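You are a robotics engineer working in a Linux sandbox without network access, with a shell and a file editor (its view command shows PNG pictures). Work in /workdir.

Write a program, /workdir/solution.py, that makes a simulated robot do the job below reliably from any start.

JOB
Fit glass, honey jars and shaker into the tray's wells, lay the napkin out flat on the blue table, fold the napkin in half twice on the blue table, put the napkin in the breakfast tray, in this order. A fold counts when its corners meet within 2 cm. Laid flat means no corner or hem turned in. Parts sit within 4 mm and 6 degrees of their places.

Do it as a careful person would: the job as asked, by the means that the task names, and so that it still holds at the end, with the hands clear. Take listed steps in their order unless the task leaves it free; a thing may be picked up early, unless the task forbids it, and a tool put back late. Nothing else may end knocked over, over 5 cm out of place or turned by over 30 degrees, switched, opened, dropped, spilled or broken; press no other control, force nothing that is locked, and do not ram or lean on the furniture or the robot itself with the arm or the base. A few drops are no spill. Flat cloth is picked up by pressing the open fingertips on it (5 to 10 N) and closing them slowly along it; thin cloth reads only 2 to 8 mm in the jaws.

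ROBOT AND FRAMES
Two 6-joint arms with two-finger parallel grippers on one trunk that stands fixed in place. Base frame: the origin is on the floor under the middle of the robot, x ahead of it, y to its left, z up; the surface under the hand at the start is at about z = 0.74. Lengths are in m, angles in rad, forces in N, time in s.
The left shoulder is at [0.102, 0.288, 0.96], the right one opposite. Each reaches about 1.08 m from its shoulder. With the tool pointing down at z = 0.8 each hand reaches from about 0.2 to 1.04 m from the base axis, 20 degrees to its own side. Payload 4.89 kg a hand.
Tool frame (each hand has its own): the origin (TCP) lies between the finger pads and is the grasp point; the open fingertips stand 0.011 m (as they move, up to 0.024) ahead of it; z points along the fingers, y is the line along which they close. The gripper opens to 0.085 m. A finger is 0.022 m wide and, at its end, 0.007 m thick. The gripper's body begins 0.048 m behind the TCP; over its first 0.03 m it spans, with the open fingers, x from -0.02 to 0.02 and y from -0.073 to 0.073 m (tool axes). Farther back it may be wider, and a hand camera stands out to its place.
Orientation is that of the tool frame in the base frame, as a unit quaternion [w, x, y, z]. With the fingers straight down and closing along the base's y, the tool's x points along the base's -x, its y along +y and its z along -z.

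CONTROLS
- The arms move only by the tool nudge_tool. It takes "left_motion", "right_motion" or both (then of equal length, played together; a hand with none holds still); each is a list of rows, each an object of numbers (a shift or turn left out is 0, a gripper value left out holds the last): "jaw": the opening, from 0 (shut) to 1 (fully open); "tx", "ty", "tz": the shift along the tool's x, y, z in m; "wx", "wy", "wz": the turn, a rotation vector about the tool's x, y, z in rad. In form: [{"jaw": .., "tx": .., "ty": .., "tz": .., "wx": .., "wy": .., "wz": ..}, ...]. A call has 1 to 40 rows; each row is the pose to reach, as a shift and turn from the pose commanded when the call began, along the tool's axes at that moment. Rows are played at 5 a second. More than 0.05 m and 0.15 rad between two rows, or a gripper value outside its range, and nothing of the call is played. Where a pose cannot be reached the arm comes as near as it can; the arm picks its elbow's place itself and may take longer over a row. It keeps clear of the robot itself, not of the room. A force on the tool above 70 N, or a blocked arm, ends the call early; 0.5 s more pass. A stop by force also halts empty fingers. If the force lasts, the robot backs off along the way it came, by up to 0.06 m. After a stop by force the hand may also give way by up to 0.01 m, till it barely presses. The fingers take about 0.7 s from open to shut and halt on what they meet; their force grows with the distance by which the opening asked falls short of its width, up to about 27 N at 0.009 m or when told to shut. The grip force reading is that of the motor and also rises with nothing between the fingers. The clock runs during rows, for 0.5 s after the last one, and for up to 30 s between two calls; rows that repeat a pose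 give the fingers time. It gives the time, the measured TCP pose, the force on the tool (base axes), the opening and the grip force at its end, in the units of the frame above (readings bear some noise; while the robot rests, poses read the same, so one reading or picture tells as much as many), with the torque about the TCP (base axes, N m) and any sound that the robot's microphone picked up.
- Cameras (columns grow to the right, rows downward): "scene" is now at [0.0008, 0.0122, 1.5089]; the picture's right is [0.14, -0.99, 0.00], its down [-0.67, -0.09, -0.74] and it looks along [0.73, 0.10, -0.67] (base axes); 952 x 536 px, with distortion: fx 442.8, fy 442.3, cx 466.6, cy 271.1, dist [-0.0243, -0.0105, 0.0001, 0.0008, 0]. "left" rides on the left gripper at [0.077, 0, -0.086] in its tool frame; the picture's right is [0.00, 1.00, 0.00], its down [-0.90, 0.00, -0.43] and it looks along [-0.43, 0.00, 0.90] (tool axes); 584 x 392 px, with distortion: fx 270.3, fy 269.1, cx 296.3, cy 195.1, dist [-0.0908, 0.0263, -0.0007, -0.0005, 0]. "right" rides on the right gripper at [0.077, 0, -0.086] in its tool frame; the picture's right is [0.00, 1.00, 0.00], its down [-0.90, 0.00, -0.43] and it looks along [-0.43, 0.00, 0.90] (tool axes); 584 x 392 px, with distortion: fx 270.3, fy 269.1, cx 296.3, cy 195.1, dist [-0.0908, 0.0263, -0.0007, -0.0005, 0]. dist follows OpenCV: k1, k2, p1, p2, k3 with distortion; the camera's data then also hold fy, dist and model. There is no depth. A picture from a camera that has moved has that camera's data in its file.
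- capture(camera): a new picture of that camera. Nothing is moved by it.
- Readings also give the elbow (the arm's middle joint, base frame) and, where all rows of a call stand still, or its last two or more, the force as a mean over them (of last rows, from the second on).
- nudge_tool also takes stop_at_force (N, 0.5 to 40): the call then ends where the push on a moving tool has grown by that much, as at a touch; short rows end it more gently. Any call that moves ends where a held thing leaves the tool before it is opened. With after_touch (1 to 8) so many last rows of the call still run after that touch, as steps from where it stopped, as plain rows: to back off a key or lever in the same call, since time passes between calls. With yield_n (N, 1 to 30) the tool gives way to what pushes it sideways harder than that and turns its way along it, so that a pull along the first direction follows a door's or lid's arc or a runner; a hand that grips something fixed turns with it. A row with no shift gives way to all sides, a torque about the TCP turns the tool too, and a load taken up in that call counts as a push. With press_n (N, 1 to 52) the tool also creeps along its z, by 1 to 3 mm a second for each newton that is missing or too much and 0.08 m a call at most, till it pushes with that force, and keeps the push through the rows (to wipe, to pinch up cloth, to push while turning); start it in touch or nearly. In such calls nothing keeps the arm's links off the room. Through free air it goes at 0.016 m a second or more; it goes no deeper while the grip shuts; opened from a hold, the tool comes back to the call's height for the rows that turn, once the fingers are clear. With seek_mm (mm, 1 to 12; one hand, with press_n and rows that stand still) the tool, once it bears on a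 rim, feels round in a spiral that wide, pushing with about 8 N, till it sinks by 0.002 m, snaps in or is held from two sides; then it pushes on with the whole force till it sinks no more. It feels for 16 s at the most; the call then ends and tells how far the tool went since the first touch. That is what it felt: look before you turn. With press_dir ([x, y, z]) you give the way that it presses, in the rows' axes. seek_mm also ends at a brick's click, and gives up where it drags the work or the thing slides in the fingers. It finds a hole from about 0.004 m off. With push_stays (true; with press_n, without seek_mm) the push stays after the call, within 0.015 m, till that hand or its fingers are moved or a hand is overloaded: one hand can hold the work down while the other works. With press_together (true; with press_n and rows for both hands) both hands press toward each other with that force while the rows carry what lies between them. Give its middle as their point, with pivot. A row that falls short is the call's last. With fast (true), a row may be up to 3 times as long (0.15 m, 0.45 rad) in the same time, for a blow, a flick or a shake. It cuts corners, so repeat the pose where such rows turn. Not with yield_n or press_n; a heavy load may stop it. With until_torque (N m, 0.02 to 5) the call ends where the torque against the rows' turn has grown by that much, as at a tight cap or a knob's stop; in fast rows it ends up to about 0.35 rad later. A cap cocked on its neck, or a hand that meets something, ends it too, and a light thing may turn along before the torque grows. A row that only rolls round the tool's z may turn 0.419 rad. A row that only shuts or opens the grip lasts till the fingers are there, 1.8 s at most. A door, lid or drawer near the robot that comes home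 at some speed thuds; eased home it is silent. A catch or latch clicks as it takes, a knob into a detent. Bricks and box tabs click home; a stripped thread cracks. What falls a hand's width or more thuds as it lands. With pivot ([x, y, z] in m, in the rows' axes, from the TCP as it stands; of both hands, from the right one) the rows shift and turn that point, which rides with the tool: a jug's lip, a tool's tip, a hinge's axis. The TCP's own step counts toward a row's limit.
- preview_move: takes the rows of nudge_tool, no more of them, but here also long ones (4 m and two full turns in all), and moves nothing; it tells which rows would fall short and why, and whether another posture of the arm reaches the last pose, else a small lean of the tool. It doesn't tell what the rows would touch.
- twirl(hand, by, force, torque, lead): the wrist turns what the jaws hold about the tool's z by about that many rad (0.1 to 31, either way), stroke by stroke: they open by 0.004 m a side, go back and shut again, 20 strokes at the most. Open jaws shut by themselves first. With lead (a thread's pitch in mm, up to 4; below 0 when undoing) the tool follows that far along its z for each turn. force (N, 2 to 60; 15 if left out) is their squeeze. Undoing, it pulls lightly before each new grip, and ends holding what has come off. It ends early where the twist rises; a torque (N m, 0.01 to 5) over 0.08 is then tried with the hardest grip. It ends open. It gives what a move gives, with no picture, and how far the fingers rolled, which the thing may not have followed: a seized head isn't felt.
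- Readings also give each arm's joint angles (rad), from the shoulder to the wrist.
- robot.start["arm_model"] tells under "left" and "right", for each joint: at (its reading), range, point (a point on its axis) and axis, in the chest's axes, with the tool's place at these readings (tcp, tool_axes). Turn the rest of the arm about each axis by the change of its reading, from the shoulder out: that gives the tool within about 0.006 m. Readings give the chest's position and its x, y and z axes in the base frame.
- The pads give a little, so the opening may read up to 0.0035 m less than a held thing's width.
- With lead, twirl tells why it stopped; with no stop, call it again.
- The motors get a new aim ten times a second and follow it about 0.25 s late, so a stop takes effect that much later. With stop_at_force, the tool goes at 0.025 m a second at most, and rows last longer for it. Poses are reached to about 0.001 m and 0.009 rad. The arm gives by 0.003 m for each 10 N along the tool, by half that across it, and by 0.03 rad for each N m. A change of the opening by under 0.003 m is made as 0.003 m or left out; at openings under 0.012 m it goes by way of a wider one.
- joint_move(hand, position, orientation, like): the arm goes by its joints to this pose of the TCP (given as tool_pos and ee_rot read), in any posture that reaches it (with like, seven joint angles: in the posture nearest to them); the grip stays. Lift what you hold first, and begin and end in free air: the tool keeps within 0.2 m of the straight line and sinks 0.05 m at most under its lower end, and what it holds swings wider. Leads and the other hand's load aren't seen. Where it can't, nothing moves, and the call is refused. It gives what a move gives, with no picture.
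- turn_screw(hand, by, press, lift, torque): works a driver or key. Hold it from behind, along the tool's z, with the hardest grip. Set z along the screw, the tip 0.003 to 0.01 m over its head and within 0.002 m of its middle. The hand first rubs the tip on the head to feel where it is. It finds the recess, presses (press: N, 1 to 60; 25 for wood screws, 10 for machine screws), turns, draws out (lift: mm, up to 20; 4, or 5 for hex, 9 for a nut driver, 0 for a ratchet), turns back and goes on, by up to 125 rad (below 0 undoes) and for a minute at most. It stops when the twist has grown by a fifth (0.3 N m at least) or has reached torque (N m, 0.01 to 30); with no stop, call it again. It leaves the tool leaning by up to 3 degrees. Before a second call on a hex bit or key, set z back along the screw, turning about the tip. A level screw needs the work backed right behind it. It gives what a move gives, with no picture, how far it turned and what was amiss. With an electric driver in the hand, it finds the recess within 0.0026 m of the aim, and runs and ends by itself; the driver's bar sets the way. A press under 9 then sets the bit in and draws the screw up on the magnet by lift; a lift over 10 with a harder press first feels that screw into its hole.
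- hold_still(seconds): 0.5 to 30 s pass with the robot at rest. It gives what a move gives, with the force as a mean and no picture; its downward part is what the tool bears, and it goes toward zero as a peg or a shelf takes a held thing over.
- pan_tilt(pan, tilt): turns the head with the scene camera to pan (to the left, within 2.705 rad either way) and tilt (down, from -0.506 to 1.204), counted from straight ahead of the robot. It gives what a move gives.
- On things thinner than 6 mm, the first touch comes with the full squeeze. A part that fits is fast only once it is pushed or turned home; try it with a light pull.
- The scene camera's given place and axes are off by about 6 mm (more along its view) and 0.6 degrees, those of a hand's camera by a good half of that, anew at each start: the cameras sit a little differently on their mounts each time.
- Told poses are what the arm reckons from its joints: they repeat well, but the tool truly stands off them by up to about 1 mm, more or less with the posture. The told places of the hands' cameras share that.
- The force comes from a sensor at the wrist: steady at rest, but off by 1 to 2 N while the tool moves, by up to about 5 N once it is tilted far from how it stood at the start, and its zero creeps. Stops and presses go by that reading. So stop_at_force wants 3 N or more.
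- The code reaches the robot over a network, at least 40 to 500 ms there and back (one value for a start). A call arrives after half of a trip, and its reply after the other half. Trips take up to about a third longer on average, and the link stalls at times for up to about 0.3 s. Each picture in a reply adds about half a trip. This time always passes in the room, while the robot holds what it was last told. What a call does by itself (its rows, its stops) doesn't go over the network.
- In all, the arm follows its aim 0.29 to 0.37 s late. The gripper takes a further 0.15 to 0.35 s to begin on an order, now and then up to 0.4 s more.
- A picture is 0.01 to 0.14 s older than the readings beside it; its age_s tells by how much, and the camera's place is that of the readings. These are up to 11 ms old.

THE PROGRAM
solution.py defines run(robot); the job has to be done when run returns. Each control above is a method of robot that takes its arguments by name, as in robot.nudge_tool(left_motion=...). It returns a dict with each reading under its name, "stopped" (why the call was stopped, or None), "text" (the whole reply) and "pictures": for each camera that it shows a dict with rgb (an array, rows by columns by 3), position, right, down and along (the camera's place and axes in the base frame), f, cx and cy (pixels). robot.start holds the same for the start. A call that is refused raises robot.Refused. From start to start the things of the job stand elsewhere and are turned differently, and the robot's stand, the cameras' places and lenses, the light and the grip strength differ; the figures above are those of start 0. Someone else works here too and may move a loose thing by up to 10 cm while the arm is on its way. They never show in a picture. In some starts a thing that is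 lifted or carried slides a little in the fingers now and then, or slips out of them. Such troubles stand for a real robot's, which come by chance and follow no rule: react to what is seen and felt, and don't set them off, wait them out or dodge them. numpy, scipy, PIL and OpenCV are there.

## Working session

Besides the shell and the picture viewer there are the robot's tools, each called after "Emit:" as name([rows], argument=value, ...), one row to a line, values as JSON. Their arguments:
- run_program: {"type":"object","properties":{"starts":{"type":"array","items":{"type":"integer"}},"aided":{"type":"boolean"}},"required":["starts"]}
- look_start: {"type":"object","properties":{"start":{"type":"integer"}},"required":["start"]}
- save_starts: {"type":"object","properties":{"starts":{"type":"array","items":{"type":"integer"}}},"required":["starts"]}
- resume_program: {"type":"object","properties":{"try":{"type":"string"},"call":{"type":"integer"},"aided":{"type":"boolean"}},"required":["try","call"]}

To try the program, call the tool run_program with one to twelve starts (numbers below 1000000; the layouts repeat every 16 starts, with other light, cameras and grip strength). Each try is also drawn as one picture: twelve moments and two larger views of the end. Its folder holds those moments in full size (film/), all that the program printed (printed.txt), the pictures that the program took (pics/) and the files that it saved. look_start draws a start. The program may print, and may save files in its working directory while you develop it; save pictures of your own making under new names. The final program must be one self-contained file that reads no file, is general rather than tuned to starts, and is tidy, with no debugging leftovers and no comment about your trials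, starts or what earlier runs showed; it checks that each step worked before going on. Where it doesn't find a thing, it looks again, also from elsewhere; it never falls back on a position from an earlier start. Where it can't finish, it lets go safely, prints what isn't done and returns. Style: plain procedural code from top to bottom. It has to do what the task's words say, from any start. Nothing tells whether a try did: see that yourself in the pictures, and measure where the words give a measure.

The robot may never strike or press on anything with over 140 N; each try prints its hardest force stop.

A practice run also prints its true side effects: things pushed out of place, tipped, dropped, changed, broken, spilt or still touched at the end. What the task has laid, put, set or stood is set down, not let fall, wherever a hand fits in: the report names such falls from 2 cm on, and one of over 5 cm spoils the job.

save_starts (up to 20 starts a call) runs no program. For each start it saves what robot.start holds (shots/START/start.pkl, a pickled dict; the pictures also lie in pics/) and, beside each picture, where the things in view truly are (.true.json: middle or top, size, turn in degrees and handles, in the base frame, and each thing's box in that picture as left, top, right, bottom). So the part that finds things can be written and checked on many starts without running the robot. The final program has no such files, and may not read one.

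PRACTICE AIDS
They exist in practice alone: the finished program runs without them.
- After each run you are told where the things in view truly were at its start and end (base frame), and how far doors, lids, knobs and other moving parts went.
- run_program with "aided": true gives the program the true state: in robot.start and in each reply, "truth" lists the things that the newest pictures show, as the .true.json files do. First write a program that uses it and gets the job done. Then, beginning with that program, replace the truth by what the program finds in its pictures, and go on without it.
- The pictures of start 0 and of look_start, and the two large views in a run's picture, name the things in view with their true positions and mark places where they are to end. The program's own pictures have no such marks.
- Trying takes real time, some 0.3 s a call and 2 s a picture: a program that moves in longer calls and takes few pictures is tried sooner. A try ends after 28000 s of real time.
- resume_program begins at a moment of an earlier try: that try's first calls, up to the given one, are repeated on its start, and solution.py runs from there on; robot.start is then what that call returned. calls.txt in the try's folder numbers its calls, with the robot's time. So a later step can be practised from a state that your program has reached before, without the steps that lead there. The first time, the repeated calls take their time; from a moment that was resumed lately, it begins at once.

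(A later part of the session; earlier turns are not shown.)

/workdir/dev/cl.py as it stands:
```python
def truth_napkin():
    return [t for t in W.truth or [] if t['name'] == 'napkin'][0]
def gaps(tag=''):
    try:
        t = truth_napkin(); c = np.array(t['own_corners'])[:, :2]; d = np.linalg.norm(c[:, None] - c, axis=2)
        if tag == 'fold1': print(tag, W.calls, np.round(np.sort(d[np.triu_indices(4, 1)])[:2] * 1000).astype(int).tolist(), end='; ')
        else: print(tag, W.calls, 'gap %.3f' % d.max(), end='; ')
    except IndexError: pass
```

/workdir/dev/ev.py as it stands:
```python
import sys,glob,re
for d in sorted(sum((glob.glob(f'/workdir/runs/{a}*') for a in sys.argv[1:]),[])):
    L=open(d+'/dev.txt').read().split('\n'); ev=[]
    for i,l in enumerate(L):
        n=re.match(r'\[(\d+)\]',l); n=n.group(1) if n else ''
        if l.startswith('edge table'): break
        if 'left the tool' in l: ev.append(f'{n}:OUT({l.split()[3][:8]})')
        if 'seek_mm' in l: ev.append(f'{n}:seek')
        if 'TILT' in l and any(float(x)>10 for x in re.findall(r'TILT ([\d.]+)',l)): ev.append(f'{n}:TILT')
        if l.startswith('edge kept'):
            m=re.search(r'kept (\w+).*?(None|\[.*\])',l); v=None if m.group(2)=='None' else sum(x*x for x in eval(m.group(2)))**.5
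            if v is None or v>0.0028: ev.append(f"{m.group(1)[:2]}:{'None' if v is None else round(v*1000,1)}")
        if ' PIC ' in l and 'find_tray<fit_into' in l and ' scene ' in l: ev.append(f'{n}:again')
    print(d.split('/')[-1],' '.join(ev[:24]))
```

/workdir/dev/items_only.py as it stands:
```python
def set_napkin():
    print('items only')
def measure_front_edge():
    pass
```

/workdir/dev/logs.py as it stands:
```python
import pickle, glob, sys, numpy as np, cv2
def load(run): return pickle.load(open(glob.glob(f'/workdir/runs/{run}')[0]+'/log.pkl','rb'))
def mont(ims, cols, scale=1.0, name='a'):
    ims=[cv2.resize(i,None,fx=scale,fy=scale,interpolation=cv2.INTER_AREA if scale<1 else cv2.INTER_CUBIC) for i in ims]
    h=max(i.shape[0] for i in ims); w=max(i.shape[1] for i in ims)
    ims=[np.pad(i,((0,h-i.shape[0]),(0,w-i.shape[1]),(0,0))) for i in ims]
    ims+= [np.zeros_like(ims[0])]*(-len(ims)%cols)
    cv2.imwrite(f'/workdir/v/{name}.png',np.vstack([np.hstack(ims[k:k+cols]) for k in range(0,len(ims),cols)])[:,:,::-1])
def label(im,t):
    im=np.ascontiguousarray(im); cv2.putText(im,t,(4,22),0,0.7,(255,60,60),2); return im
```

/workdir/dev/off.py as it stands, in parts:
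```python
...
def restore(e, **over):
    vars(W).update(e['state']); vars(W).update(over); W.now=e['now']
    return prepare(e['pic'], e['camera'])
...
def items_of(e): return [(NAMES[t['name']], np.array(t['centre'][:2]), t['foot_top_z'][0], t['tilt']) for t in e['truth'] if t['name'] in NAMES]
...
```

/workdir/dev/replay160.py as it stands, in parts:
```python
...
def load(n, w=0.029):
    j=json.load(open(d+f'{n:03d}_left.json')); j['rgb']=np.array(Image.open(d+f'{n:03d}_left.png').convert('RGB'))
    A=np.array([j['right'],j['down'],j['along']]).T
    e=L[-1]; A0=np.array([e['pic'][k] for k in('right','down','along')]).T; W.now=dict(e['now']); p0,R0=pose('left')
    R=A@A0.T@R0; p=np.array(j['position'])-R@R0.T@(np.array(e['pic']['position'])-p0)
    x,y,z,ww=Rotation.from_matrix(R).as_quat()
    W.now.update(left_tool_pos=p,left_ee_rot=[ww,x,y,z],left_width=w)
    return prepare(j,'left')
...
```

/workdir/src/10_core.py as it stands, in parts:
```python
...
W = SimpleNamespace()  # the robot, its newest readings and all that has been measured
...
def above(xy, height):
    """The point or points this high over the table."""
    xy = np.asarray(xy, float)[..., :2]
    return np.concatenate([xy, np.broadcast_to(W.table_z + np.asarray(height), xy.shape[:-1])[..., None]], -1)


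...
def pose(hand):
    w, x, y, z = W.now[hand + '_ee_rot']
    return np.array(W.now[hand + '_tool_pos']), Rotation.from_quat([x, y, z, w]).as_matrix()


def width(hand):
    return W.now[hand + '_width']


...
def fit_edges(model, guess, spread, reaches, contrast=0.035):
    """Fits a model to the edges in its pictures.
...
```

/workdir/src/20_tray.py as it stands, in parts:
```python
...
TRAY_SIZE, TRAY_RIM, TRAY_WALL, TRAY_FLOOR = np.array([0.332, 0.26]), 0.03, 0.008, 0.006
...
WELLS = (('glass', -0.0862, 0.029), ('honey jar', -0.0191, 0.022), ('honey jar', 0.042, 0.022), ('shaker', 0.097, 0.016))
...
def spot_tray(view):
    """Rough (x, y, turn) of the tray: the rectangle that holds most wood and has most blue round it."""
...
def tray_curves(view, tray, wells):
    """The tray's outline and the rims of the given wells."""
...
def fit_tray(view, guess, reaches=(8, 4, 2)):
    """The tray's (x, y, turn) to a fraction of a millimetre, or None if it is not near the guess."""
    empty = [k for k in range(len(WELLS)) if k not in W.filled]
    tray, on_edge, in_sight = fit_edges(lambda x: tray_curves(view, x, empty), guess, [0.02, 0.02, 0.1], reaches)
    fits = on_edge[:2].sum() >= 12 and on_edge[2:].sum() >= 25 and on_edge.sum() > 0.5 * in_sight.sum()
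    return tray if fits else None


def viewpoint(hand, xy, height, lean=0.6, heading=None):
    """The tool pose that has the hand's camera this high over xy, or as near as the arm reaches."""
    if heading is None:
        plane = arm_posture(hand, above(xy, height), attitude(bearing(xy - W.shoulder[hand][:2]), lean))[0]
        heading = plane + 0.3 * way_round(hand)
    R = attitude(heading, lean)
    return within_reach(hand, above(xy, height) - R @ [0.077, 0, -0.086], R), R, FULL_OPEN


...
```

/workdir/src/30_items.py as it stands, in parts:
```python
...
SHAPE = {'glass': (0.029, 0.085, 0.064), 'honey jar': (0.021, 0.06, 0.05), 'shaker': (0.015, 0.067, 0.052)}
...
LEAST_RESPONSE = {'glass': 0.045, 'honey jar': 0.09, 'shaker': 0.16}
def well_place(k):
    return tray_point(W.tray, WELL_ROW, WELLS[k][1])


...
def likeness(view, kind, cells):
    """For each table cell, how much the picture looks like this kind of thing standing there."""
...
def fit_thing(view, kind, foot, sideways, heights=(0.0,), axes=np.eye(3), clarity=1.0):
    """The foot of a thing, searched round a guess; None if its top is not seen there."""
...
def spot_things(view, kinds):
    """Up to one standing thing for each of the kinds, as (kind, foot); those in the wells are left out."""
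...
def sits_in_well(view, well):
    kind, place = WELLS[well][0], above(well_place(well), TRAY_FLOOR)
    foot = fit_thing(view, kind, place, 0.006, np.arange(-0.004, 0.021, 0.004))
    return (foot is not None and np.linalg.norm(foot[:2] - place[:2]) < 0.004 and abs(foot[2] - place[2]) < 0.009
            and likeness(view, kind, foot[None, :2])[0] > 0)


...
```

```bash
cd /workdir; grep -n "fit_tray\|find_tray()" src/*.py; cat > dev/trayrule2.py <<'E'
exec(open('/workdir/dev/off.py').read())
import pickle, os
from multiprocessing import Pool
def dbg(*a): pass
def job(d):
    out=[]
    try: L=pickle.load(open(d+'/log.pkl','rb'))
    except Exception: return out
    for i,e in enumerate(L):
        if not e['tag'].startswith('find_tray') or e['camera']!='left': continue
        v=restore(e); g=spot_tray(v)
        if g is None: continue
        empty=[k for k in range(4) if k not in W.filled]
        tray,on,sight=fit_edges(lambda x: tray_curves(v,x,empty),g,[0.02,0.02,0.1],(8,4,2))
        t=[t for t in e['truth'] or [] if t['name']=='breakfast tray']
        out.append((d[-14:],i,e['tag'][10:30],on,sight,np.linalg.norm(tray[:2]-t[0]['centre'][:2]) if t else -1))
    return out
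ds=sorted(d for p in ('04','05','064','066') for d in glob.glob(f'/workdir/runs/{p}*') if os.path.exists(d+'/log.pkl'))
with Pool(2) as P: R=sum(P.map(job,ds),[])
print(len(R))
for r in sorted(R,key=lambda r:r[3].sum()/r[4].sum())[:10]: print(r,round(r[3].sum()/r[4].sum(),2))
print(min(r[3][:2].sum()+r[3][4:].sum() for r in R), min(r[3][2:].sum() for r in R))
E
OMP_NUM_THREADS=1 timeout 570 python3 dev/trayrule2.py; python3 - <<'E'
import pickle,numpy as np
R=pickle.load(open('/workdir/dev/trayrule.pkl','rb'))
F=[f for x in R for f in x['false']]
for a in (20,25,30):
  for q in (0.55,0.6,0.63,0.66):
    r=lambda on,s: on[:2].sum()+on[4:].sum()>=a and on[2:].sum()>=25 and on.sum()>q*s.sum()
    print(a,q,'accept',sum(r(x['on'],x['sight']) for x in R),len(R),'false acc',[round(f[0]*1000) for f in F if f[0]>0.0015 and r(f[1],f[2])])
print(sorted(round(x['on'].sum()/x['sight'].sum(),2) for x in R)[:12], sorted(x['on'][2:].sum() for x in R)[:5], sorted(x['on'][:2].sum()+x['on'][4:].sum() for x in R)[:5])
E
```

```text
src/20_tray.py:81:def fit_tray(view, guess, reaches=(8, 4, 2)):
src/20_tray.py:103:def find_tray():
src/20_tray.py:110:        tray = None if rough is None else fit_tray(view, rough)
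src/20_tray.py:131:        views = [view_from('left', centre + [-0.15, 0.0], 0.33, lean=0.0, heading=np.pi + 0.3), find_tray()]
src/20_tray.py:155:    find_tray()
src/30_items.py:264:    tray = fit_tray(view, W.tray)
src/30_items.py:316:            find_tray()
src/60_napkin.py:351:            find_tray()
src/60_napkin.py:356:        find_tray()
145
('ns/051_start34', 58, 'fit_into_well<do_the', array([26, 19, 17, 16,  7]), array([32, 19, 17, 19, 40]), np.float64(0.00023962162815869956)) 0.67
('ns/041_start23', 44, 'fit_into_well<do_the', array([26, 13, 32, 19,  4]), array([32, 13, 32, 22, 40]), np.float64(0.0009948135887268574)) 0.68
('ns/051_start26', 50, 'fit_into_well<do_the', array([25, 13, 32, 21,  4]), array([32, 13, 32, 23, 40]), np.float64(0.0014352506470500328)) 0.68
('ns/064_start57', 47, 'fit_into_well<do_the', array([24, 21, 32, 24,  2]), array([32, 21, 32, 26, 40]), np.float64(0.0007726919606983334)) 0.68
('ns/051_start32', 44, 'fit_into_well<do_the', array([26, 14, 32, 21,  5]), array([32, 14, 32, 23, 40]), np.float64(0.0004181259882455878)) 0.7
('ns/041_start17', 36, 'fit_into_well<do_the', array([26, 26, 19, 20, 10, 40]), array([32, 26, 19, 22, 40, 40]), np.float64(0.0023611766037213914)) 0.79
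('ns/064_start57', 36, 'fit_into_well<do_the', array([26, 29, 19, 19, 10, 40]), array([32, 29, 19, 21, 40, 40]), np.float64(0.001491623912101075)) 0.79
('ns/064_start54', 45, 'fit_into_well<do_the', array([26, 27, 22, 19, 14, 40]), array([32, 27, 22, 22, 40, 40]), np.float64(0.002012083666681599)) 0.81
('ns/064_start51', 20, 'fit_into_well<do_the', array([26, 25, 19, 16,  2, 40, 40, 39]), array([32, 25, 19, 19, 40, 40, 40, 40]), np.float64(0.0006398991949503347)) 0.81
('ns/064_start53', 9, 'calibrate_on_tray<ge', array([32,  2, 31, 12, 34, 40, 39, 38]), array([32, 26, 32, 24, 40, 40, 40, 40]), np.float64(0.0017758196679117993)) 0.83
27 26
20 0.55 accept 220 220 false acc [61, 61, 61, 10, 3, 7, 61, 61, 61, 2, 85, 61, 61, 61, 3]
20 0.6 accept 220 220 false acc [61, 61, 61, 3, 61, 61, 61, 2, 85, 61, 61, 61]
20 0.63 accept 220 220 false acc []
20 0.66 accept 220 220 false acc []
25 0.55 accept 220 220 false acc [61, 61, 61, 10, 3, 61, 61, 61, 85, 61, 61, 61]
25 0.6 accept 220 220 false acc [61, 61, 61, 3, 61, 61, 61, 85, 61, 61, 61]
25 0.63 accept 220 220 false acc []
25 0.66 accept 220 220 false acc []
30 0.55 accept 220 220 false acc [61, 61, 61, 10, 61, 61, 61, 85, 61, 61, 61]
30 0.6 accept 220 220 false acc [61, 61, 61, 61, 61, 61, 85, 61, 61, 61]
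30 0.63 accept 220 220 false acc []
30 0.66 accept 220 220 false acc []
[np.float64(0.69), np.float64(0.76), np.float64(0.81), np.float64(0.83), np.float64(0.83), np.float64(0.84), np.float64(0.85), np.float64(0.85), np.float64(0.85), np.float64(0.85), np.float64(0.85), np.float64(0.85)] [np.int64(49), np.int64(50), np.int64(54), np.int64(57), np.int64(57)] [np.int64(51), np.int64(51), np.int64(52), np.int64(52), np.int64(52)]
```

```bash
cd /workdir; python3 - <<'E'
import re
p='src/20_tray.py'; s=open(p).read()
old=s[s.index('def fit_tray('):s.index('def viewpoint(')]
new='''def fit_tray(view, guess, least_share):
    """The tray's (x, y, turn) to a fraction of a millimetre, or None if too little of it is seen near the guess."""
    empty = [k for k in range(len(WELLS)) if k not in W.filled]
    tray, on_edge, in_sight = fit_edges(lambda x: tray_curves(view, x, empty), guess, [0.02, 0.02, 0.1], (8, 4, 2))
    ends, sides, wells = on_edge[:2].sum(), on_edge[2:4].sum(), on_edge[4:].sum()
    return tray if ends + wells >= 20 and sides + wells >= 25 and on_edge.sum() > least_share * in_sight.sum() else None


'''
s=s.replace(old,new).replace('fit_tray(view, rough)','fit_tray(view, rough, 0.5)')
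open(p,'w').write(s)
p='src/30_items.py'; s=open(p).read()
s=s.replace('tray = fit_tray(view, W.tray)','tray = fit_tray(view, W.tray, 0.63)\n    dbg(\'tray fit\', tray)')
open(p,'w').write(s)
E
cat > dev/force_retry.py <<'E'
_insert = insert_thing; _SEEN = set()
def insert_thing(kind, well, grip, R):
    if well not in _SEEN:
        _SEEN.add(well); dbg('FORCED')
        return False
    return _insert(kind, well, grip, R)
E
dev/mk.sh dev/cl.py dev/items_only.py dev/force_retry.py; python3 dev/ev.py 03 04 05 064 | grep -c OUT;  python3 dev/ev.py 03 04 05 064 | grep "OUT\|TILT"
```

```text
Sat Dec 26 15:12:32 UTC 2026
3
035_start14 48:OUT(carry_to) 52:again
038_start8 27:OUT(carry_to) 31:again 46:OUT(carry_to) 50:again 139:seek 144:again
046_start7 243:OUT(press)Traceback (most recent call last):
  File "/workdir/dev/ev.py", line 3, in <module>
    L=open(d+'/dev.txt').read().split('\n'); ev=[]
      ~~~~^^^^^^^^^^^^^^
FileNotFoundError: [Errno 2] No such file or directory: '/workdir/runs/052_start37/dev.txt'
Traceback (most recent call last):
  File "/workdir/dev/ev.py", line 3, in <module>
    L=open(d+'/dev.txt').read().split('\n'); ev=[]
      ~~~~^^^^^^^^^^^^^^
FileNotFoundError: [Errno 2] No such file or directory: '/workdir/runs/052_start37/dev.txt'
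```

Emit:
run_program(starts=[160012,61,62,63,64,65,66,67], aided=true)

```text
start 160012: the program ran to its end; ended at 255 s after 200 calls; force stops 0; side effects: none; picture: runs/067_start160012/film.png
truly, at the start (base frame, m): breakfast tray middle [0.855, 0.424, 0.755], turned -179.0 degrees; juice glass middle [0.898, 0.229, 0.783], turned -100.0 degrees; honey jar middle [0.807, 0.215, 0.77], turned -91.0 degrees; honey jar middle [0.904, 0.089, 0.77], turned -142.0 degrees; salt shaker middle [0.784, 0.147, 0.773], turned -65.0 degrees; napkin middle [0.823, -0.12, 0.759], its own corners [[0.855, -0.084, 0.74], [0.915, -0.179, 0.743], [0.846, -0.227, 0.741], [0.706, -0.003, 0.742]], 25% lying open; blue table top [0.89, 0.1, 0.74], turned 0.0 degrees; breakfast tray top [0.817, 0.423, 0.746], turned -179.0 degrees; burner grate middle [0.684, 0.877, 0.965], turned 0.0 degrees
truly, at the end (base frame, m): breakfast tray middle [0.855, 0.424, 0.755], turned -179.0 degrees; juice glass middle [0.978, 0.339, 0.789], turned -9.0 degrees; honey jar middle [0.976, 0.406, 0.776], turned -165.0 degrees; honey jar middle [0.974, 0.467, 0.776], turned -17.0 degrees; salt shaker middle [0.974, 0.524, 0.779], turned 80.0 degrees; napkin middle [0.823, -0.12, 0.759], its own corners [[0.855, -0.084, 0.74], [0.915, -0.179, 0.743], [0.846, -0.227, 0.741], [0.706, -0.003, 0.742]], 25% lying open; blue table top [0.89, 0.1, 0.74], turned 0.0 degrees; breakfast tray top [0.817, 0.423, 0.746], turned -179.0 degrees; burner cap middle [0.918, 0.878, 0.954], turned 0.0 degrees; burner grate middle [0.917, 0.877, 0.965], turned 0.0 degrees
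truly, parts that move: back right burner knob turns from 0 (shut) to 180 (open) degrees: 0 at the start, 0 to 0 on the way, 0 at the end
items 199; items only
The job is done.

start 61: the program ran to its end; ended at 257 s after 205 calls; force stops 0; side effects: none; picture: runs/067_start61/film.png
truly, at the start (base frame, m): breakfast tray middle [0.82, 0.413, 0.755], turned -176.0 degrees; juice glass middle [0.926, 0.216, 0.783], turned -89.0 degrees; honey jar middle [0.819, 0.229, 0.77], turned -86.0 degrees; honey jar middle [0.906, 0.118, 0.77], turned -108.0 degrees; salt shaker middle [0.758, 0.17, 0.773], turned -61.0 degrees; napkin middle [0.823, -0.12, 0.759], its own corners [[0.855, -0.084, 0.74], [0.915, -0.179, 0.743], [0.846, -0.227, 0.741], [0.706, -0.003, 0.742]], 25% lying open; blue table top [0.89, 0.1, 0.74], turned 0.0 degrees; breakfast tray top [0.782, 0.41, 0.746], turned -176.0 degrees
truly, at the end (base frame, m): breakfast tray middle [0.82, 0.413, 0.755], turned -176.0 degrees; juice glass middle [0.946, 0.335, 0.789], turned -84.0 degrees; honey jar middle [0.941, 0.402, 0.776], turned -136.0 degrees; honey jar middle [0.938, 0.463, 0.776], turned -178.0 degrees; salt shaker middle [0.934, 0.519, 0.779], turned 95.0 degrees; napkin middle [0.823, -0.12, 0.759], its own corners [[0.855, -0.084, 0.74], [0.915, -0.179, 0.743], [0.846, -0.227, 0.741], [0.706, -0.003, 0.742]], 25% lying open; blue table top [0.89, 0.1, 0.74], turned 0.0 degrees; breakfast tray top [0.782, 0.41, 0.746], turned -176.0 degrees; burner grate middle [0.917, 0.877, 0.965], turned 0.0 degrees; burner grate middle [0.684, 0.877, 0.965], turned 0.0 degrees; burner cap middle [0.685, 0.878, 0.954], turned 0.0 degrees
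truly, parts that move: back right burner knob turns from 0 (shut) to 180 (open) degrees: 0 at the start, 0 to 0 on the way, 0 at the end
items 204; items only
The job is done.

start 62: the program ran to its end; ended at 339 s after 205 calls; force stops 0; side effects: none; picture: runs/067_start62/film.png
truly, at the start (base frame, m): breakfast tray middle [0.861, 0.432, 0.755], turned 180.0 degrees; juice glass middle [0.914, 0.222, 0.783], turned -99.0 degrees; honey jar middle [0.805, 0.25, 0.77], turned -79.0 degrees; honey jar middle [0.881, 0.122, 0.77], turned -98.0 degrees; salt shaker middle [0.814, 0.178, 0.773], turned -62.0 degrees; napkin middle [0.823, -0.12, 0.759], its own corners [[0.855, -0.084, 0.74], [0.915, -0.179, 0.743], [0.846, -0.227, 0.741], [0.706, -0.003, 0.742]], 25% lying open; blue table top [0.89, 0.1, 0.74], turned 0.0 degrees; breakfast tray top [0.823, 0.432, 0.746], turned 180.0 degrees
truly, at the end (base frame, m): breakfast tray middle [0.865, 0.438, 0.755], turned 179.0 degrees; juice glass middle [0.984, 0.348, 0.789], turned -100.0 degrees; honey jar middle [0.984, 0.416, 0.776], turned -180.0 degrees; honey jar middle [0.986, 0.477, 0.776], turned 22.0 degrees; salt shaker middle [0.988, 0.531, 0.779], turned 67.0 degrees; napkin middle [0.823, -0.12, 0.759], its own corners [[0.855, -0.084, 0.74], [0.915, -0.179, 0.743], [0.846, -0.227, 0.741], [0.706, -0.003, 0.742]], 25% lying open; blue table top [0.89, 0.1, 0.74], turned 0.0 degrees; breakfast tray top [0.827, 0.439, 0.746], turned 179.0 degrees; burner grate middle [0.684, 0.877, 0.965], turned 0.0 degrees
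truly, parts that move: back right burner knob turns from 0 (shut) to 180 (open) degrees: 0 at the start, 0 to 0 on the way, 0 at the end
items 204; items only
The job is done.

start 63: the program ran to its end; ended at 337 s after 206 calls; force stops 0; side effects: none; picture: runs/067_start63/film.png
truly, at the start (base frame, m): breakfast tray middle [0.835, 0.431, 0.755], turned 179.0 degrees; juice glass middle [0.932, 0.21, 0.783], turned -94.0 degrees; honey jar middle [0.818, 0.206, 0.77], turned -85.0 degrees; honey jar middle [0.895, 0.095, 0.77], turned -102.0 degrees; salt shaker middle [0.829, 0.111, 0.773], turned -97.0 degrees; napkin middle [0.823, -0.12, 0.759], its own corners [[0.855, -0.084, 0.74], [0.915, -0.179, 0.743], [0.846, -0.227, 0.741], [0.706, -0.003, 0.742]], 25% lying open; blue table top [0.89, 0.1, 0.74], turned 0.0 degrees; breakfast tray top [0.797, 0.432, 0.746], turned 179.0 degrees
truly, at the end (base frame, m): breakfast tray middle [0.835, 0.431, 0.755], turned 179.0 degrees; juice glass middle [0.955, 0.344, 0.789], turned -111.0 degrees; honey jar middle [0.956, 0.411, 0.776], turned 172.0 degrees; honey jar middle [0.957, 0.471, 0.776], turned 19.0 degrees; salt shaker middle [0.957, 0.527, 0.779], turned 59.0 degrees; napkin middle [0.823, -0.12, 0.759], its own corners [[0.855, -0.084, 0.74], [0.915, -0.179, 0.743], [0.846, -0.227, 0.741], [0.706, -0.003, 0.742]], 25% lying open; blue table top [0.89, 0.1, 0.74], turned 0.0 degrees; breakfast tray top [0.797, 0.432, 0.746], turned 179.0 degrees; burner grate middle [0.917, 0.877, 0.965], turned 0.0 degrees; burner cap middle [0.918, 0.878, 0.954], turned 0.0 degrees; burner grate middle [0.684, 0.877, 0.965], turned 0.0 degrees; burner cap middle [0.685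, 0.878, 0.954], turned 0.0 degrees
truly, parts that move: back right burner knob turns from 0 (shut) to 180 (open) degrees: 0 at the start, 0 to 0 on the way, 0 at the end
items 205; items only
The job is done.

start 64: the program ran to its end; ended at 287 s after 201 calls; force stops 0; side effects: none; picture: runs/067_start64/film.png
truly, at the start (base frame, m): breakfast tray middle [0.878, 0.423, 0.755], turned -180.0 degrees; juice glass middle [0.939, 0.218, 0.783], turned -108.0 degrees; honey jar middle [0.807, 0.239, 0.77], turned -107.0 degrees; honey jar middle [0.906, 0.116, 0.77], turned -121.0 degrees; salt shaker middle [0.81, 0.12, 0.773], turned -73.0 degrees; napkin middle [0.823, -0.12, 0.759], its own corners [[0.855, -0.084, 0.74], [0.915, -0.179, 0.743], [0.846, -0.227, 0.741], [0.706, -0.003, 0.742]], 25% lying open; blue table top [0.89, 0.1, 0.74], turned 0.0 degrees; breakfast tray top [0.84, 0.423, 0.746], turned -180.0 degrees
truly, at the end (base frame, m): breakfast tray middle [0.878, 0.423, 0.755], turned -180.0 degrees; juice glass middle [1.0, 0.338, 0.789], turned -109.0 degrees; honey jar middle [0.999, 0.405, 0.776], turned 150.0 degrees; honey jar middle [0.997, 0.467, 0.776], turned -7.0 degrees; salt shaker middle [0.998, 0.521, 0.779], turned 48.0 degrees; napkin middle [0.823, -0.12, 0.759], its own corners [[0.855, -0.084, 0.74], [0.915, -0.179, 0.743], [0.846, -0.227, 0.741], [0.706, -0.003, 0.742]], 25% lying open; blue table top [0.89, 0.1, 0.74], turned 0.0 degrees; breakfast tray top [0.84, 0.423, 0.746], turned -180.0 degrees; burner cap middle [0.918, 0.878, 0.954], turned 0.0 degrees; burner grate middle [0.917, 0.877, 0.965], turned 0.0 degrees
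truly, parts that move: back right burner knob turns from 0 (shut) to 180 (open) degrees: 0 at the start, 0 to 0 on the way, 0 at the end
items 200; items only
The job is done.

start 65: the program ran to its end; ended at 376 s after 222 calls; force stops 0; side effects: none; picture: runs/067_start65/film.png
truly, at the start (base frame, m): breakfast tray middle [0.824, 0.42, 0.755], turned -180.0 degrees; juice glass middle [0.888, 0.234, 0.783], turned -92.0 degrees; honey jar middle [0.807, 0.241, 0.77], turned -82.0 degrees; honey jar middle [0.872, 0.114, 0.77], turned -109.0 degrees; salt shaker middle [0.797, 0.173, 0.773], turned -79.0 degrees; napkin middle [0.823, -0.12, 0.759], its own corners [[0.855, -0.084, 0.74], [0.915, -0.179, 0.743], [0.846, -0.227, 0.741], [0.706, -0.003, 0.742]], 25% lying open; blue table top [0.89, 0.1, 0.74], turned 0.0 degrees; breakfast tray top [0.786, 0.42, 0.746], turned -180.0 degrees
truly, at the end (base frame, m): breakfast tray middle [0.825, 0.427, 0.755], turned -180.0 degrees; juice glass middle [0.946, 0.34, 0.789], turned -93.0 degrees; honey jar middle [0.946, 0.409, 0.776], turned -162.0 degrees; honey jar middle [0.946, 0.469, 0.776], turned 11.0 degrees; salt shaker middle [0.946, 0.524, 0.779], turned 72.0 degrees; napkin middle [0.823, -0.12, 0.759], its own corners [[0.855, -0.084, 0.74], [0.915, -0.179, 0.743], [0.846, -0.227, 0.741], [0.706, -0.003, 0.742]], 25% lying open; blue table top [0.89, 0.1, 0.74], turned 0.0 degrees; breakfast tray top [0.787, 0.427, 0.746], turned -180.0 degrees; burner grate middle [0.917, 0.877, 0.965], turned 0.0 degrees; burner cap middle [0.918, 0.878, 0.954], turned 0.0 degrees; burner grate middle [0.684, 0.877, 0.965], turned 0.0 degrees; burner cap middle [0.685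, 0.878, 0.954], turned 0.0 degrees
truly, parts that move: back right burner knob turns from 0 (shut) to 180 (open) degrees: 0 at the start, 0 to 0 on the way, 0 at the end
items 221; items only
The job is done.

start 66: the program ran to its end; ended at 370 s after 237 calls; force stops 0; side effects: none; picture: runs/067_start66/film.png
truly, at the start (base frame, m): breakfast tray middle [0.929, 0.425, 0.755], turned -178.0 degrees; juice glass middle [0.927, 0.227, 0.783], turned -107.0 degrees; honey jar middle [0.836, 0.25, 0.77], turned -87.0 degrees; honey jar middle [0.882, 0.143, 0.77], turned -139.0 degrees; salt shaker middle [0.767, 0.15, 0.773], turned -91.0 degrees; napkin middle [0.823, -0.12, 0.759], its own corners [[0.855, -0.084, 0.74], [0.915, -0.179, 0.743], [0.846, -0.227, 0.741], [0.706, -0.003, 0.742]], 25% lying open; blue table top [0.89, 0.1, 0.74], turned 0.0 degrees; breakfast tray top [0.891, 0.424, 0.746], turned -178.0 degrees; back right burner knob middle [0.522, 0.836, 0.869], turned to 0.0 degrees (shut 0.0, open 180.0)
truly, at the end (base frame, m): breakfast tray middle [0.929, 0.425, 0.755], turned -178.0 degrees; juice glass middle [1.053, 0.344, 0.789], turned -97.0 degrees; honey jar middle [1.05, 0.411, 0.776], turned -178.0 degrees; honey jar middle [1.048, 0.472, 0.776], turned 172.0 degrees; salt shaker middle [1.046, 0.528, 0.779], turned -68.0 degrees; napkin middle [0.823, -0.12, 0.759], its own corners [[0.855, -0.084, 0.74], [0.915, -0.179, 0.743], [0.846, -0.227, 0.741], [0.706, -0.003, 0.742]], 25% lying open; blue table top [0.89, 0.1, 0.74], turned 0.0 degrees; breakfast tray top [0.891, 0.424, 0.746], turned -178.0 degrees; burner grate middle [0.917, 0.877, 0.965], turned 0.0 degrees; burner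 cap middle [0.918, 0.878, 0.954], turned 0.0 degrees
truly, parts that move: back right burner knob turns from 0 (shut) to 180 (open) degrees: 0 at the start, 0 to 0 on the way, 0 at the end
items 236; items only
The job is done.

start 67: the program ran to its end; ended at 313 s after 225 calls; force stops 0; side effects: none; picture: runs/067_start67/film.png
truly, at the start (base frame, m): breakfast tray middle [0.87, 0.425, 0.755], turned 179.0 degrees; juice glass middle [0.891, 0.237, 0.783], turned -89.0 degrees; honey jar middle [0.82, 0.222, 0.77], turned -90.0 degrees; honey jar middle [0.905, 0.093, 0.77], turned -81.0 degrees; salt shaker middle [0.785, 0.137, 0.773], turned -116.0 degrees; napkin middle [0.823, -0.12, 0.759], its own corners [[0.855, -0.084, 0.74], [0.915, -0.179, 0.743], [0.846, -0.227, 0.741], [0.706, -0.003, 0.742]], 25% lying open; blue table top [0.89, 0.1, 0.74], turned 0.0 degrees; breakfast tray top [0.832, 0.425, 0.746], turned 179.0 degrees
truly, at the end (base frame, m): breakfast tray middle [0.898, 0.468, 0.755], turned 179.0 degrees; juice glass middle [1.017, 0.379, 0.789], turned 14.0 degrees; honey jar middle [1.018, 0.446, 0.776], turned -175.0 degrees; honey jar middle [1.019, 0.507, 0.776], turned -69.0 degrees; salt shaker middle [1.022, 0.563, 0.779], turned -41.0 degrees; napkin middle [0.823, -0.12, 0.759], its own corners [[0.855, -0.084, 0.74], [0.915, -0.179, 0.743], [0.846, -0.227, 0.741], [0.706, -0.003, 0.742]], 25% lying open; blue table top [0.89, 0.1, 0.74], turned 0.0 degrees; breakfast tray top [0.86, 0.469, 0.746], turned 179.0 degrees; burner cap middle [0.918, 0.878, 0.954], turned 0.0 degrees; burner grate middle [0.917, 0.877, 0.965], turned 0.0 degrees
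truly, parts that move: back right burner knob turns from 0 (shut) to 180 (open) degrees: 0 at the start, 0 to 0 on the way, 0 at the end
items 224; items only
The job is done.
```

```bash
cd /workdir; sed -i "s#^for d in sorted(\(.*\)):#import os\nfor d in sorted(\1):\n    if not os.path.exists(d+'/dev.txt'): continue#" dev/ev.py; python3 dev/ev.py 067; grep -c "tray fit None" runs/067*/dev.txt; echo; python3 dev/ev.py 04 05 064 | grep "OUT\|TILT"; python3 - <<'E'
import re,glob
for d in ('062','65','67','62'):
  for f in glob.glob(f'/workdir/runs/067_start{d}/dev.txt'):
    print(f); last=None; prev=[]
    for l in open(f):
        m=re.search(r'break \[([\d.]+), ([\d.]+)\]',l)
        if m:
            c=(float(m[1]),float(m[2]))
            if last and abs(c[0]-last[0])+abs(c[1]-last[1])>0.0025: print('   ',last,'->',c); [print('        ',p[:170].rstrip()) for p in prev[-7:]]
            last=c; prev=[]
        else: prev.append(l)
E
```

```text
067_start160012 34:again 80:again 125:again 171:again
067_start61 32:again 76:again 112:again 132:again 178:again
067_start62 34:again 78:again 124:again 170:again 195:seek 200:again
067_start63 34:again 84:again 130:again 156:seek 178:again
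067_start64 34:again 78:again 126:again 172:again
067_start65 34:again 78:again 101:seek 106:again ho:5.3 128:again 150:again 193:again
067_start66 gl:4.3 32:again 56:again 98:again ho:4.6 142:again 164:again 208:again
067_start67 42:again 88:again 134:again 154:again 196:again
runs/067_start160012/dev.txt:0
runs/067_start61/dev.txt:0
runs/067_start62/dev.txt:0
runs/067_start63/dev.txt:0
runs/067_start64/dev.txt:0
runs/067_start65/dev.txt:0
runs/067_start66/dev.txt:0
runs/067_start67/dev.txt:0

046_start7 243:OUT(press)
/workdir/runs/067_start65/dev.txt
    (0.824, 0.42) -> (0.825, 0.427)
         edge kept honey jar [0.001, 0.0005, -0.0] 0.10740000009536743
         [100] nudge 10 lower_foot t 156.6 {'stop_at_force': 5} l [0.9457, 0.4027, 0.8094] w 0.0408 stopped in row 5 (left hand): the force on the tool changed by as much as was a
         [101] nudge 2 insert_thing t 175.2 {'press_n': 8, 'seek_mm': 6, 'press_dir': [-0.3886450921551653, -0.007893016439785766, 0.921353728290706]} l [0.9459, 0.409, 0.7961] w
         [102] nudge 3 lower_foot t 176.7 {'stop_at_force': 5} l [0.9461, 0.4088, 0.7961] w 0.0408 stopped in row 3 (left hand): the force on the tool changed by as much as was as
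         [103] nudge 1 set_jaws t 178.2  l [0.9467, 0.4097, 0.7957] w 0.0473
         [104] nudge 3 let_go t 179.8  l [0.9461, 0.4097, 0.8807] w 0.0473
/workdir/runs/067_start67/dev.txt
    (0.87, 0.425) -> (0.898, 0.468)
         [15] nudge 5 calibrate_on_tray t 19.6  l [0.9255, 0.4234, 0.8255] w 0.0853
/workdir/runs/067_start62/dev.txt
    (0.862, 0.432) -> (0.865, 0.438)
         edge kept shaker [0.0004, 0.0017, -0.0] 0.5152999758720398
         [194] nudge 10 lower_foot t 307.6 {'stop_at_force': 5} l [0.9811, 0.529, 0.8144] w 0.0297 stopped in row 4 (left hand): the force on the tool changed by as much as was as
         [195] nudge 2 insert_thing t 326.7 {'press_n': 8, 'seek_mm': 6, 'press_dir': [-0.3871509872044063, -0.0028250141800906514, 0.9220120023088287]} l [0.9876, 0.5279, 0.8] w
         [196] nudge 3 lower_foot t 328.1 {'stop_at_force': 5} l [0.9873, 0.5278, 0.8] w 0.0297 stopped in row 3 (left hand): the force on the tool changed by as much as was asked
         [197] nudge 1 set_jaws t 329.7  l [0.9873, 0.5282, 0.7988] w 0.0356
         [198] nudge 2 let_go t 331.1  l [0.988, 0.5279, 0.8809] w 0.0356
```

```bash
cd /workdir; ls runs | wc -l; ls runs | cut -c1-3 | uniq -c | awk '{printf "%s:%s ",$2,$1}'; echo; grep -l "dev" /dev/null; for d in runs/*; do f=$d/dev.txt; [ -f $f ] || continue; n=$(grep -c "left the tool" $f); t=$(grep -o "TILT [0-9.]*" $f | awk '$2>20' | wc -l); [ $n -gt 0 -o $t -gt 0 ] && echo "$d out=$n tilt=$t $(grep "left the tool" $f | awk '{print $4}' | tr '\n' ' ')"; done; grep -l "fit_into_well" runs/*/dev.txt | wc -l; du -sh runs
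```

```text
158
002:1 003:1 004:1 005:1 006:1 007:1 008:1 009:1 010:1 011:1 012:1 013:1 014:4 015:6 016:6 017:6 018:1 019:1 020:1 021:1 022:1 023:1 024:1 025:1 026:1 027:1 028:1 029:1 030:1 031:1 032:1 033:1 034:1 035:4 036:4 037:6 038:6 039:1 040:1 041:8 042:1 043:1 044:1 045:1 046:1 047:1 048:1 049:1 050:1 051:12 052:12 053:1 054:1 055:1 056:1 057:1 058:1 059:1 060:1 061:1 062:1 063:1 064:12 065:12 066:1 067:8 
runs/015_start8 out=1 tilt=0 fit_into_well 
runs/017_start12 out=1 tilt=29 fit_into_well 
runs/017_start5 out=0 tilt=37 
runs/018_start0 out=1 tilt=0 carry 
runs/027_start0 out=1 tilt=0 rise 
runs/035_start14 out=1 tilt=0 carry_to_tray 
runs/036_start2 out=1 tilt=0 carry 
runs/038_start7 out=1 tilt=0 carry 
runs/038_start8 out=2 tilt=0 carry_to_tray carry_to_tray 
runs/046_start7 out=1 tilt=0 press 
runs/061_start29 out=1 tilt=0 carry 
runs/066_start160012 out=1 tilt=0 carry_to_tray 
81
8.2G	runs
```

```bash
cd /workdir; cat > dev/margins.py <<'E'
exec(open('/workdir/dev/off.py').read())
import pickle, os, collections
from multiprocessing import Pool
def dbg(*a): pass
def job(d):
    out=[]
    L=pickle.load(open(d+'/log.pkl','rb'))
    for i,e in enumerate(L):
        tag=e['tag'].split('<')[0]
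        if tag not in ('grasp_thing','carry_to_tray','insert_thing','fit_into_well','survey') or not e['truth'] or e['camera']!='left': continue
        v=restore(e); k=len(W.filled); kind=WELLS[k][0]; p=pose('left')[0]
        its=[t for t in items_of(e) if t[0]==kind and not any(np.linalg.norm(t[1]-well_place(j))<0.01 for j in W.filled)]
        if not its: continue
        t=min(its,key=lambda t:np.linalg.norm(t[1]-p[:2])); foot=np.r_[t[1],t[2]+W.table_z-0.74]
        if tag=='survey':
            got=[f for kk,f in spot_things(v,[WELLS[j][0] for j in range(k,4)]) if kk==kind]
            out.append((tag,kind,min([np.linalg.norm(f[:2]-u[1]) for f in got for u in its],default=1),d[-12:],i,0)); continue
        if tag=='fit_into_well':
            if np.linalg.norm(t[1]-well_place(k))>0.012: continue
            place=above(well_place(k),TRAY_FLOOR)
            f=fit_thing(v,kind,place,0.006,np.arange(-0.004,0.021,0.004),clarity=0); r=W.response
            out.append(('seated',kind,r/LEAST_RESPONSE[kind],d[-12:],i,(round(np.linalg.norm(f[:2]-place[:2])*1e3,1),round((f[2]-place[2])*1e3,1),round(float(likeness(v,kind,f[None,:2])[0]),2),bool(sits_in_well(v,k))))); continue
        f=fit_thing(v,kind,foot,0.005,clarity=0)
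        shut=width('left')<2*SHAPE[kind][0]+0.006
        out.append((tag+('_shut' if shut else ''),kind,W.response/LEAST_RESPONSE[kind]/(0.6 if shut else 1),d[-12:],i,round(np.linalg.norm(f[:2]-foot[:2])*1e3,1)))
    return out
ds=sorted(d for p in ('041','051','064','066','067') for d in glob.glob(f'/workdir/runs/{p}*') if os.path.exists(d+'/log.pkl'))
with Pool(2) as P: R=sum(P.map(job,ds),[])
pickle.dump(R,open('/workdir/dev/margins.pkl','wb'))
G=collections.defaultdict(list)
for r in R: G[r[:2]].append(r[2:])
for k in sorted(G):
    g=sorted(G[k],reverse=k[0]=='survey')
    if k[0]=='survey': print(k,len(g),'missed',sum(x[0]>0.01 for x in g),[(round(float(x[0]),3),x[1],x[2]) for x in g[:4]]); continue
    print(k,len(g),'median %.2f'%np.median([x[0] for x in g]),[(round(float(x[0]),2),x[1],x[2]) for x in g[:3]])
    if k[0]=='seated': print('     rejected',[(x[1],x[2],round(float(x[0]),2),tuple(map(float,x[3]))) for x in g if not x[3][3]], 'max xy',max(x[3][0] for x in g),'z',min(x[3][1] for x in g),max(x[3][1] for x in g),'like',min(x[3][2] for x in g))
E
OMP_NUM_THREADS=1 timeout 575 python3 dev/margins.py
```

```text
multiprocessing.pool.RemoteTraceback: 
"""
Traceback (most recent call last):
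  File "/workdir/dev/margins.py", line 25, in job
    out.append((tag+('_shut' if shut else ''),kind,W.response/LEAST_RESPONSE[kind]/(0.6 if shut else 1),d[-12:],i,round(np.linalg.norm(f[:2]-foot[:2])*1e3,1)))
                                                                                                                                       ~^^^^
TypeError: 'NoneType' object is not subscriptable
"""

The above exception was the direct cause of the following exception:

Traceback (most recent call last):
  File "/workdir/dev/margins.py", line 28, in <module>
    with Pool(2) as P: R=sum(P.map(job,ds),[])
                             ~~~~~^^^^^^^^
TypeError: 'NoneType' object is not subscriptable
```

```bash
cd /workdir; sed -i 's/clarity=0)/clarity=-99)/g' dev/margins.py; OMP_NUM_THREADS=1 timeout 575 python3 dev/margins.py 2>&1 | tail -40
```

```text
('carry_to_tray_shut', 'glass') 81 median 2.96 [(0.87, '/051_start36', 15), (1.62, '/064_start57', 16), (1.86, '/051_start29', 15)]
('carry_to_tray_shut', 'honey jar') 188 median 2.82 [(1.4, '/064_start55', 24), (1.41, '/051_start30', 28), (1.53, '/041_start20', 23)]
('carry_to_tray_shut', 'shaker') 92 median 5.46 [(0.07, '_start160012', 40), (1.52, '_start160012', 49), (1.63, '/064_start53', 43)]
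('grasp_thing', 'glass') 100 median 5.29 [(2.13, '/051_start36', 13), (2.61, '/064_start57', 13), (2.91, '/051_start29', 13)]
('grasp_thing', 'honey jar') 221 median 6.17 [(0.0, '/041_start16', 20), (0.02, '/067_start67', 66), (0.09, '/051_start25', 38)]
('grasp_thing', 'shaker') 103 median 2.80 [(0.0, '/041_start20', 39), (1.09, '/064_start53', 39), (1.15, '_start160012', 65)]
('grasp_thing_shut', 'glass') 50 median 2.62 [(1.4, '/051_start36', 14), (1.5, '/067_start64', 14), (1.56, '/051_start29', 14)]
('grasp_thing_shut', 'honey jar') 106 median 3.19 [(1.83, '_start160012', 22), (2.01, '/067_start66', 50), (2.08, '_start160012', 32)]
('grasp_thing_shut', 'shaker') 50 median 6.92 [(2.69, '_start160012', 38), (3.09, '_start160012', 47), (3.26, '_start160012', 67)]
('insert_thing_shut', 'glass') 41 median 2.71 [(0.98, '/051_start36', 16), (1.51, '/064_start57', 17), (1.99, '/051_start33', 22)]
('insert_thing_shut', 'honey jar') 82 median 2.51 [(1.42, '/051_start31', 25), (1.46, '/067_start64', 44), (1.47, '/064_start55', 25)]
('insert_thing_shut', 'shaker') 41 median 6.30 [(2.25, '/064_start53', 44), (2.87, '_start160012', 50), (3.03, '/064_start55', 41)]
('seated', 'glass') 42 median 9.35 [(6.38, '/064_start51', 18), (6.49, '/041_start24', 17), (7.03, '/041_start21', 18)]
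     rejected [('/064_start51', 18, 6.38, (5.6, 1.9, 0.23, 0.0))] max xy 5.6 z 0.3 3.4 like 0.15
('seated', 'honey jar') 87 median 4.83 [(3.78, '/067_start64', 45), (3.85, '/064_start50', 26), (3.91, '/064_start55', 26)]
     rejected [('/067_start65', 44, 4.88, (7.3, 1.3, 0.54, 0.0)), ('/064_start51', 29, 5.06, (7.0, -2.4, 0.44, 0.0)), ('/064_start57', 34, 5.06, (6.2, -1.8, 0.63, 0.0)), ('/064_start54', 43, 5.15, (7.2, -2.0, 0.78, 0.0)), ('/041_start17', 34, 5.29, (6.6, -2.0, 0.65, 0.0))] max xy 7.3 z -6.7 1.5 like 0.05
('seated', 'shaker') 47 median 2.37 [(1.6, '/064_start53', 45), (1.67, '/051_start29', 41), (1.67, '/051_start36', 41)]
     rejected [('/041_start23', 42, 1.92, (7.1, -2.0, 0.57, 0.0)), ('/051_start32', 42, 2.1, (7.2, -1.6, 0.56, 0.0)), ('/051_start26', 48, 2.12, (6.2, 1.0, 0.62, 0.0)), ('/064_start57', 45, 2.28, (7.3, -1.3, 0.52, 0.0)), ('/067_start62', 80, 2.34, (5.9, 1.8, 0.61, 0.0)), ('/051_start34', 56, 2.81, (5.8, 2.0, 0.52, 0.0))] max xy 7.3 z -6.2 6.7 like 0.46
('survey', 'glass') 62 missed 12 [(1.0, '_start160012', 21), (1.0, '_start160012', 20), (1.0, '/067_start67', 26), (1.0, '/067_start67', 25)]
('survey', 'honey jar') 147 missed 20 [(1.0, '_start160012', 56), (1.0, '_start160012', 55), (1.0, '/067_start67', 64), (1.0, '/067_start67', 63)]
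('survey', 'shaker') 69 missed 16 [(1.0, '_start160012', 74), (1.0, '_start160012', 73), (1.0, '/067_start67', 86), (1.0, '/067_start67', 85)]
```

```bash
cd /workdir; grep -h "edge kept glass" runs/0{41,51,64,66,67}*/dev.txt | awk '{print $NF}' | sort -g | head -8 | tr '\n' ' '; echo; grep "edge kept glass" runs/051_start36/dev.txt; sed -n '/^\[104\]/,/^\[116\]/p' runs/067_start61/dev.txt | cut -c1-260; python3 - <<'E'
exec(open('/workdir/dev/off.py').read())
L=load('051_start36'); M=load('064_start57'); N=load('064_start53')
mont([label(L[i]['pic']['rgb'],f'36:{i}') for i in (14,15,16)]+[label(M[16]['pic']['rgb'],'57:16'),label(N[39]['pic']['rgb'],'53:39'),label(N[43]['pic']['rgb'],'53:43')],3,0.9,'a')
E
```

```text
0.03449999913573265 0.035999998450279236 0.039400000125169754 0.05169999971985817 0.05310000106692314 0.053199999034404755 0.053599998354911804 0.05640000104904175 
edge kept glass [0.0, 0.0009, -0.0] 0.039400000125169754
edge kept glass [0.0002, 0.0, 0.0] 0.035999998450279236
[104] PIC 44 left survey<fit_into_well<do_the_job break [0.82, 0.413] z 0.74; juice [0.946, 0.335] z 0.746; honey [0.941, 0.402] z 0.746; honey [0.906, 0.118] z 0.74; salt  [0.758, 0.17] z 0.74; napkin open 0.25 top 0.797 corners [[0.855, -0.084, 0.74], [0.915
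[105] nudge 5 fit_into_well t 125.4  l [0.9026, 0.1167, 0.9311] w 0.0852 
[106] nudge 2 grasp_thing t 126.5  l [0.9041, 0.1196, 0.8756] w 0.0603 
[107] PIC 45 left grasp_thing<fit_into_well<do_the_job break [0.82, 0.413] z 0.74; juice [0.946, 0.335] z 0.746; honey [0.941, 0.402] z 0.746; honey [0.906, 0.118] z 0.74; salt  [0.758, 0.17] z 0.74; napkin open 0.25 top 0.797 corners [[0.855, -0.084, 0.74], [
[108] nudge 2 grasp_thing t 127.7  l [0.9051, 0.1194, 0.8313] w 0.0603 
[109] nudge 1 grasp_thing t 130.2 {'stop_at_force': 6} l [0.9059, 0.1196, 0.7938] w 0.0603 stopped in row 1 (left hand): the force on the tool changed by as much as was asked; the commanded pose now li
[110] nudge 1 set_jaws t 131.2  l [0.9059, 0.1196, 0.7938] w 0.0651 
[111] nudge 3 let_go t 132.5  l [0.9047, 0.1193, 0.8807] w 0.0651 
[112] PIC 46 scene find_tray<fit_into_well<do_the_job break [0.82, 0.413] z 0.74; juice [0.946, 0.335] z 0.746; honey [0.941, 0.402] z 0.746; honey [0.86, 0.081] z 0.74; salt  [0.758, 0.17] z 0.74; napkin open 0.25 top 0.797 corners [[0.855, -0.084, 0.74], [0.
[113] nudge 8 find_tray t 135.0  l [0.8373, 0.406, 0.9672] w 0.0852 
[114] PIC 47 left find_tray<fit_into_well<do_the_job break [0.82, 0.413] z 0.74; juice [0.946, 0.335] z 0.746; honey [0.941, 0.402] z 0.746; honey [0.86, 0.081] z 0.74; salt  [0.758, 0.17] z 0.74; napkin open 0.25 top 0.797 corners [[0.855, -0.084, 0.74], [0.9
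[115] nudge 8 survey t 137.8  l [0.8114, 0.0826, 0.9561] w 0.0852 
[116] PIC 48 left survey<fit_into_well<do_the_job break [0.82, 0.413] z 0.74; juice [0.946, 0.335] z 0.746; honey [0.941, 0.402] z 0.746; honey [0.86, 0.081] z 0.74; salt  [0.758, 0.17] z 0.74; napkin open 0.25 top 0.797 corners [[0.855, -0.084, 0.74], [0.915,
```

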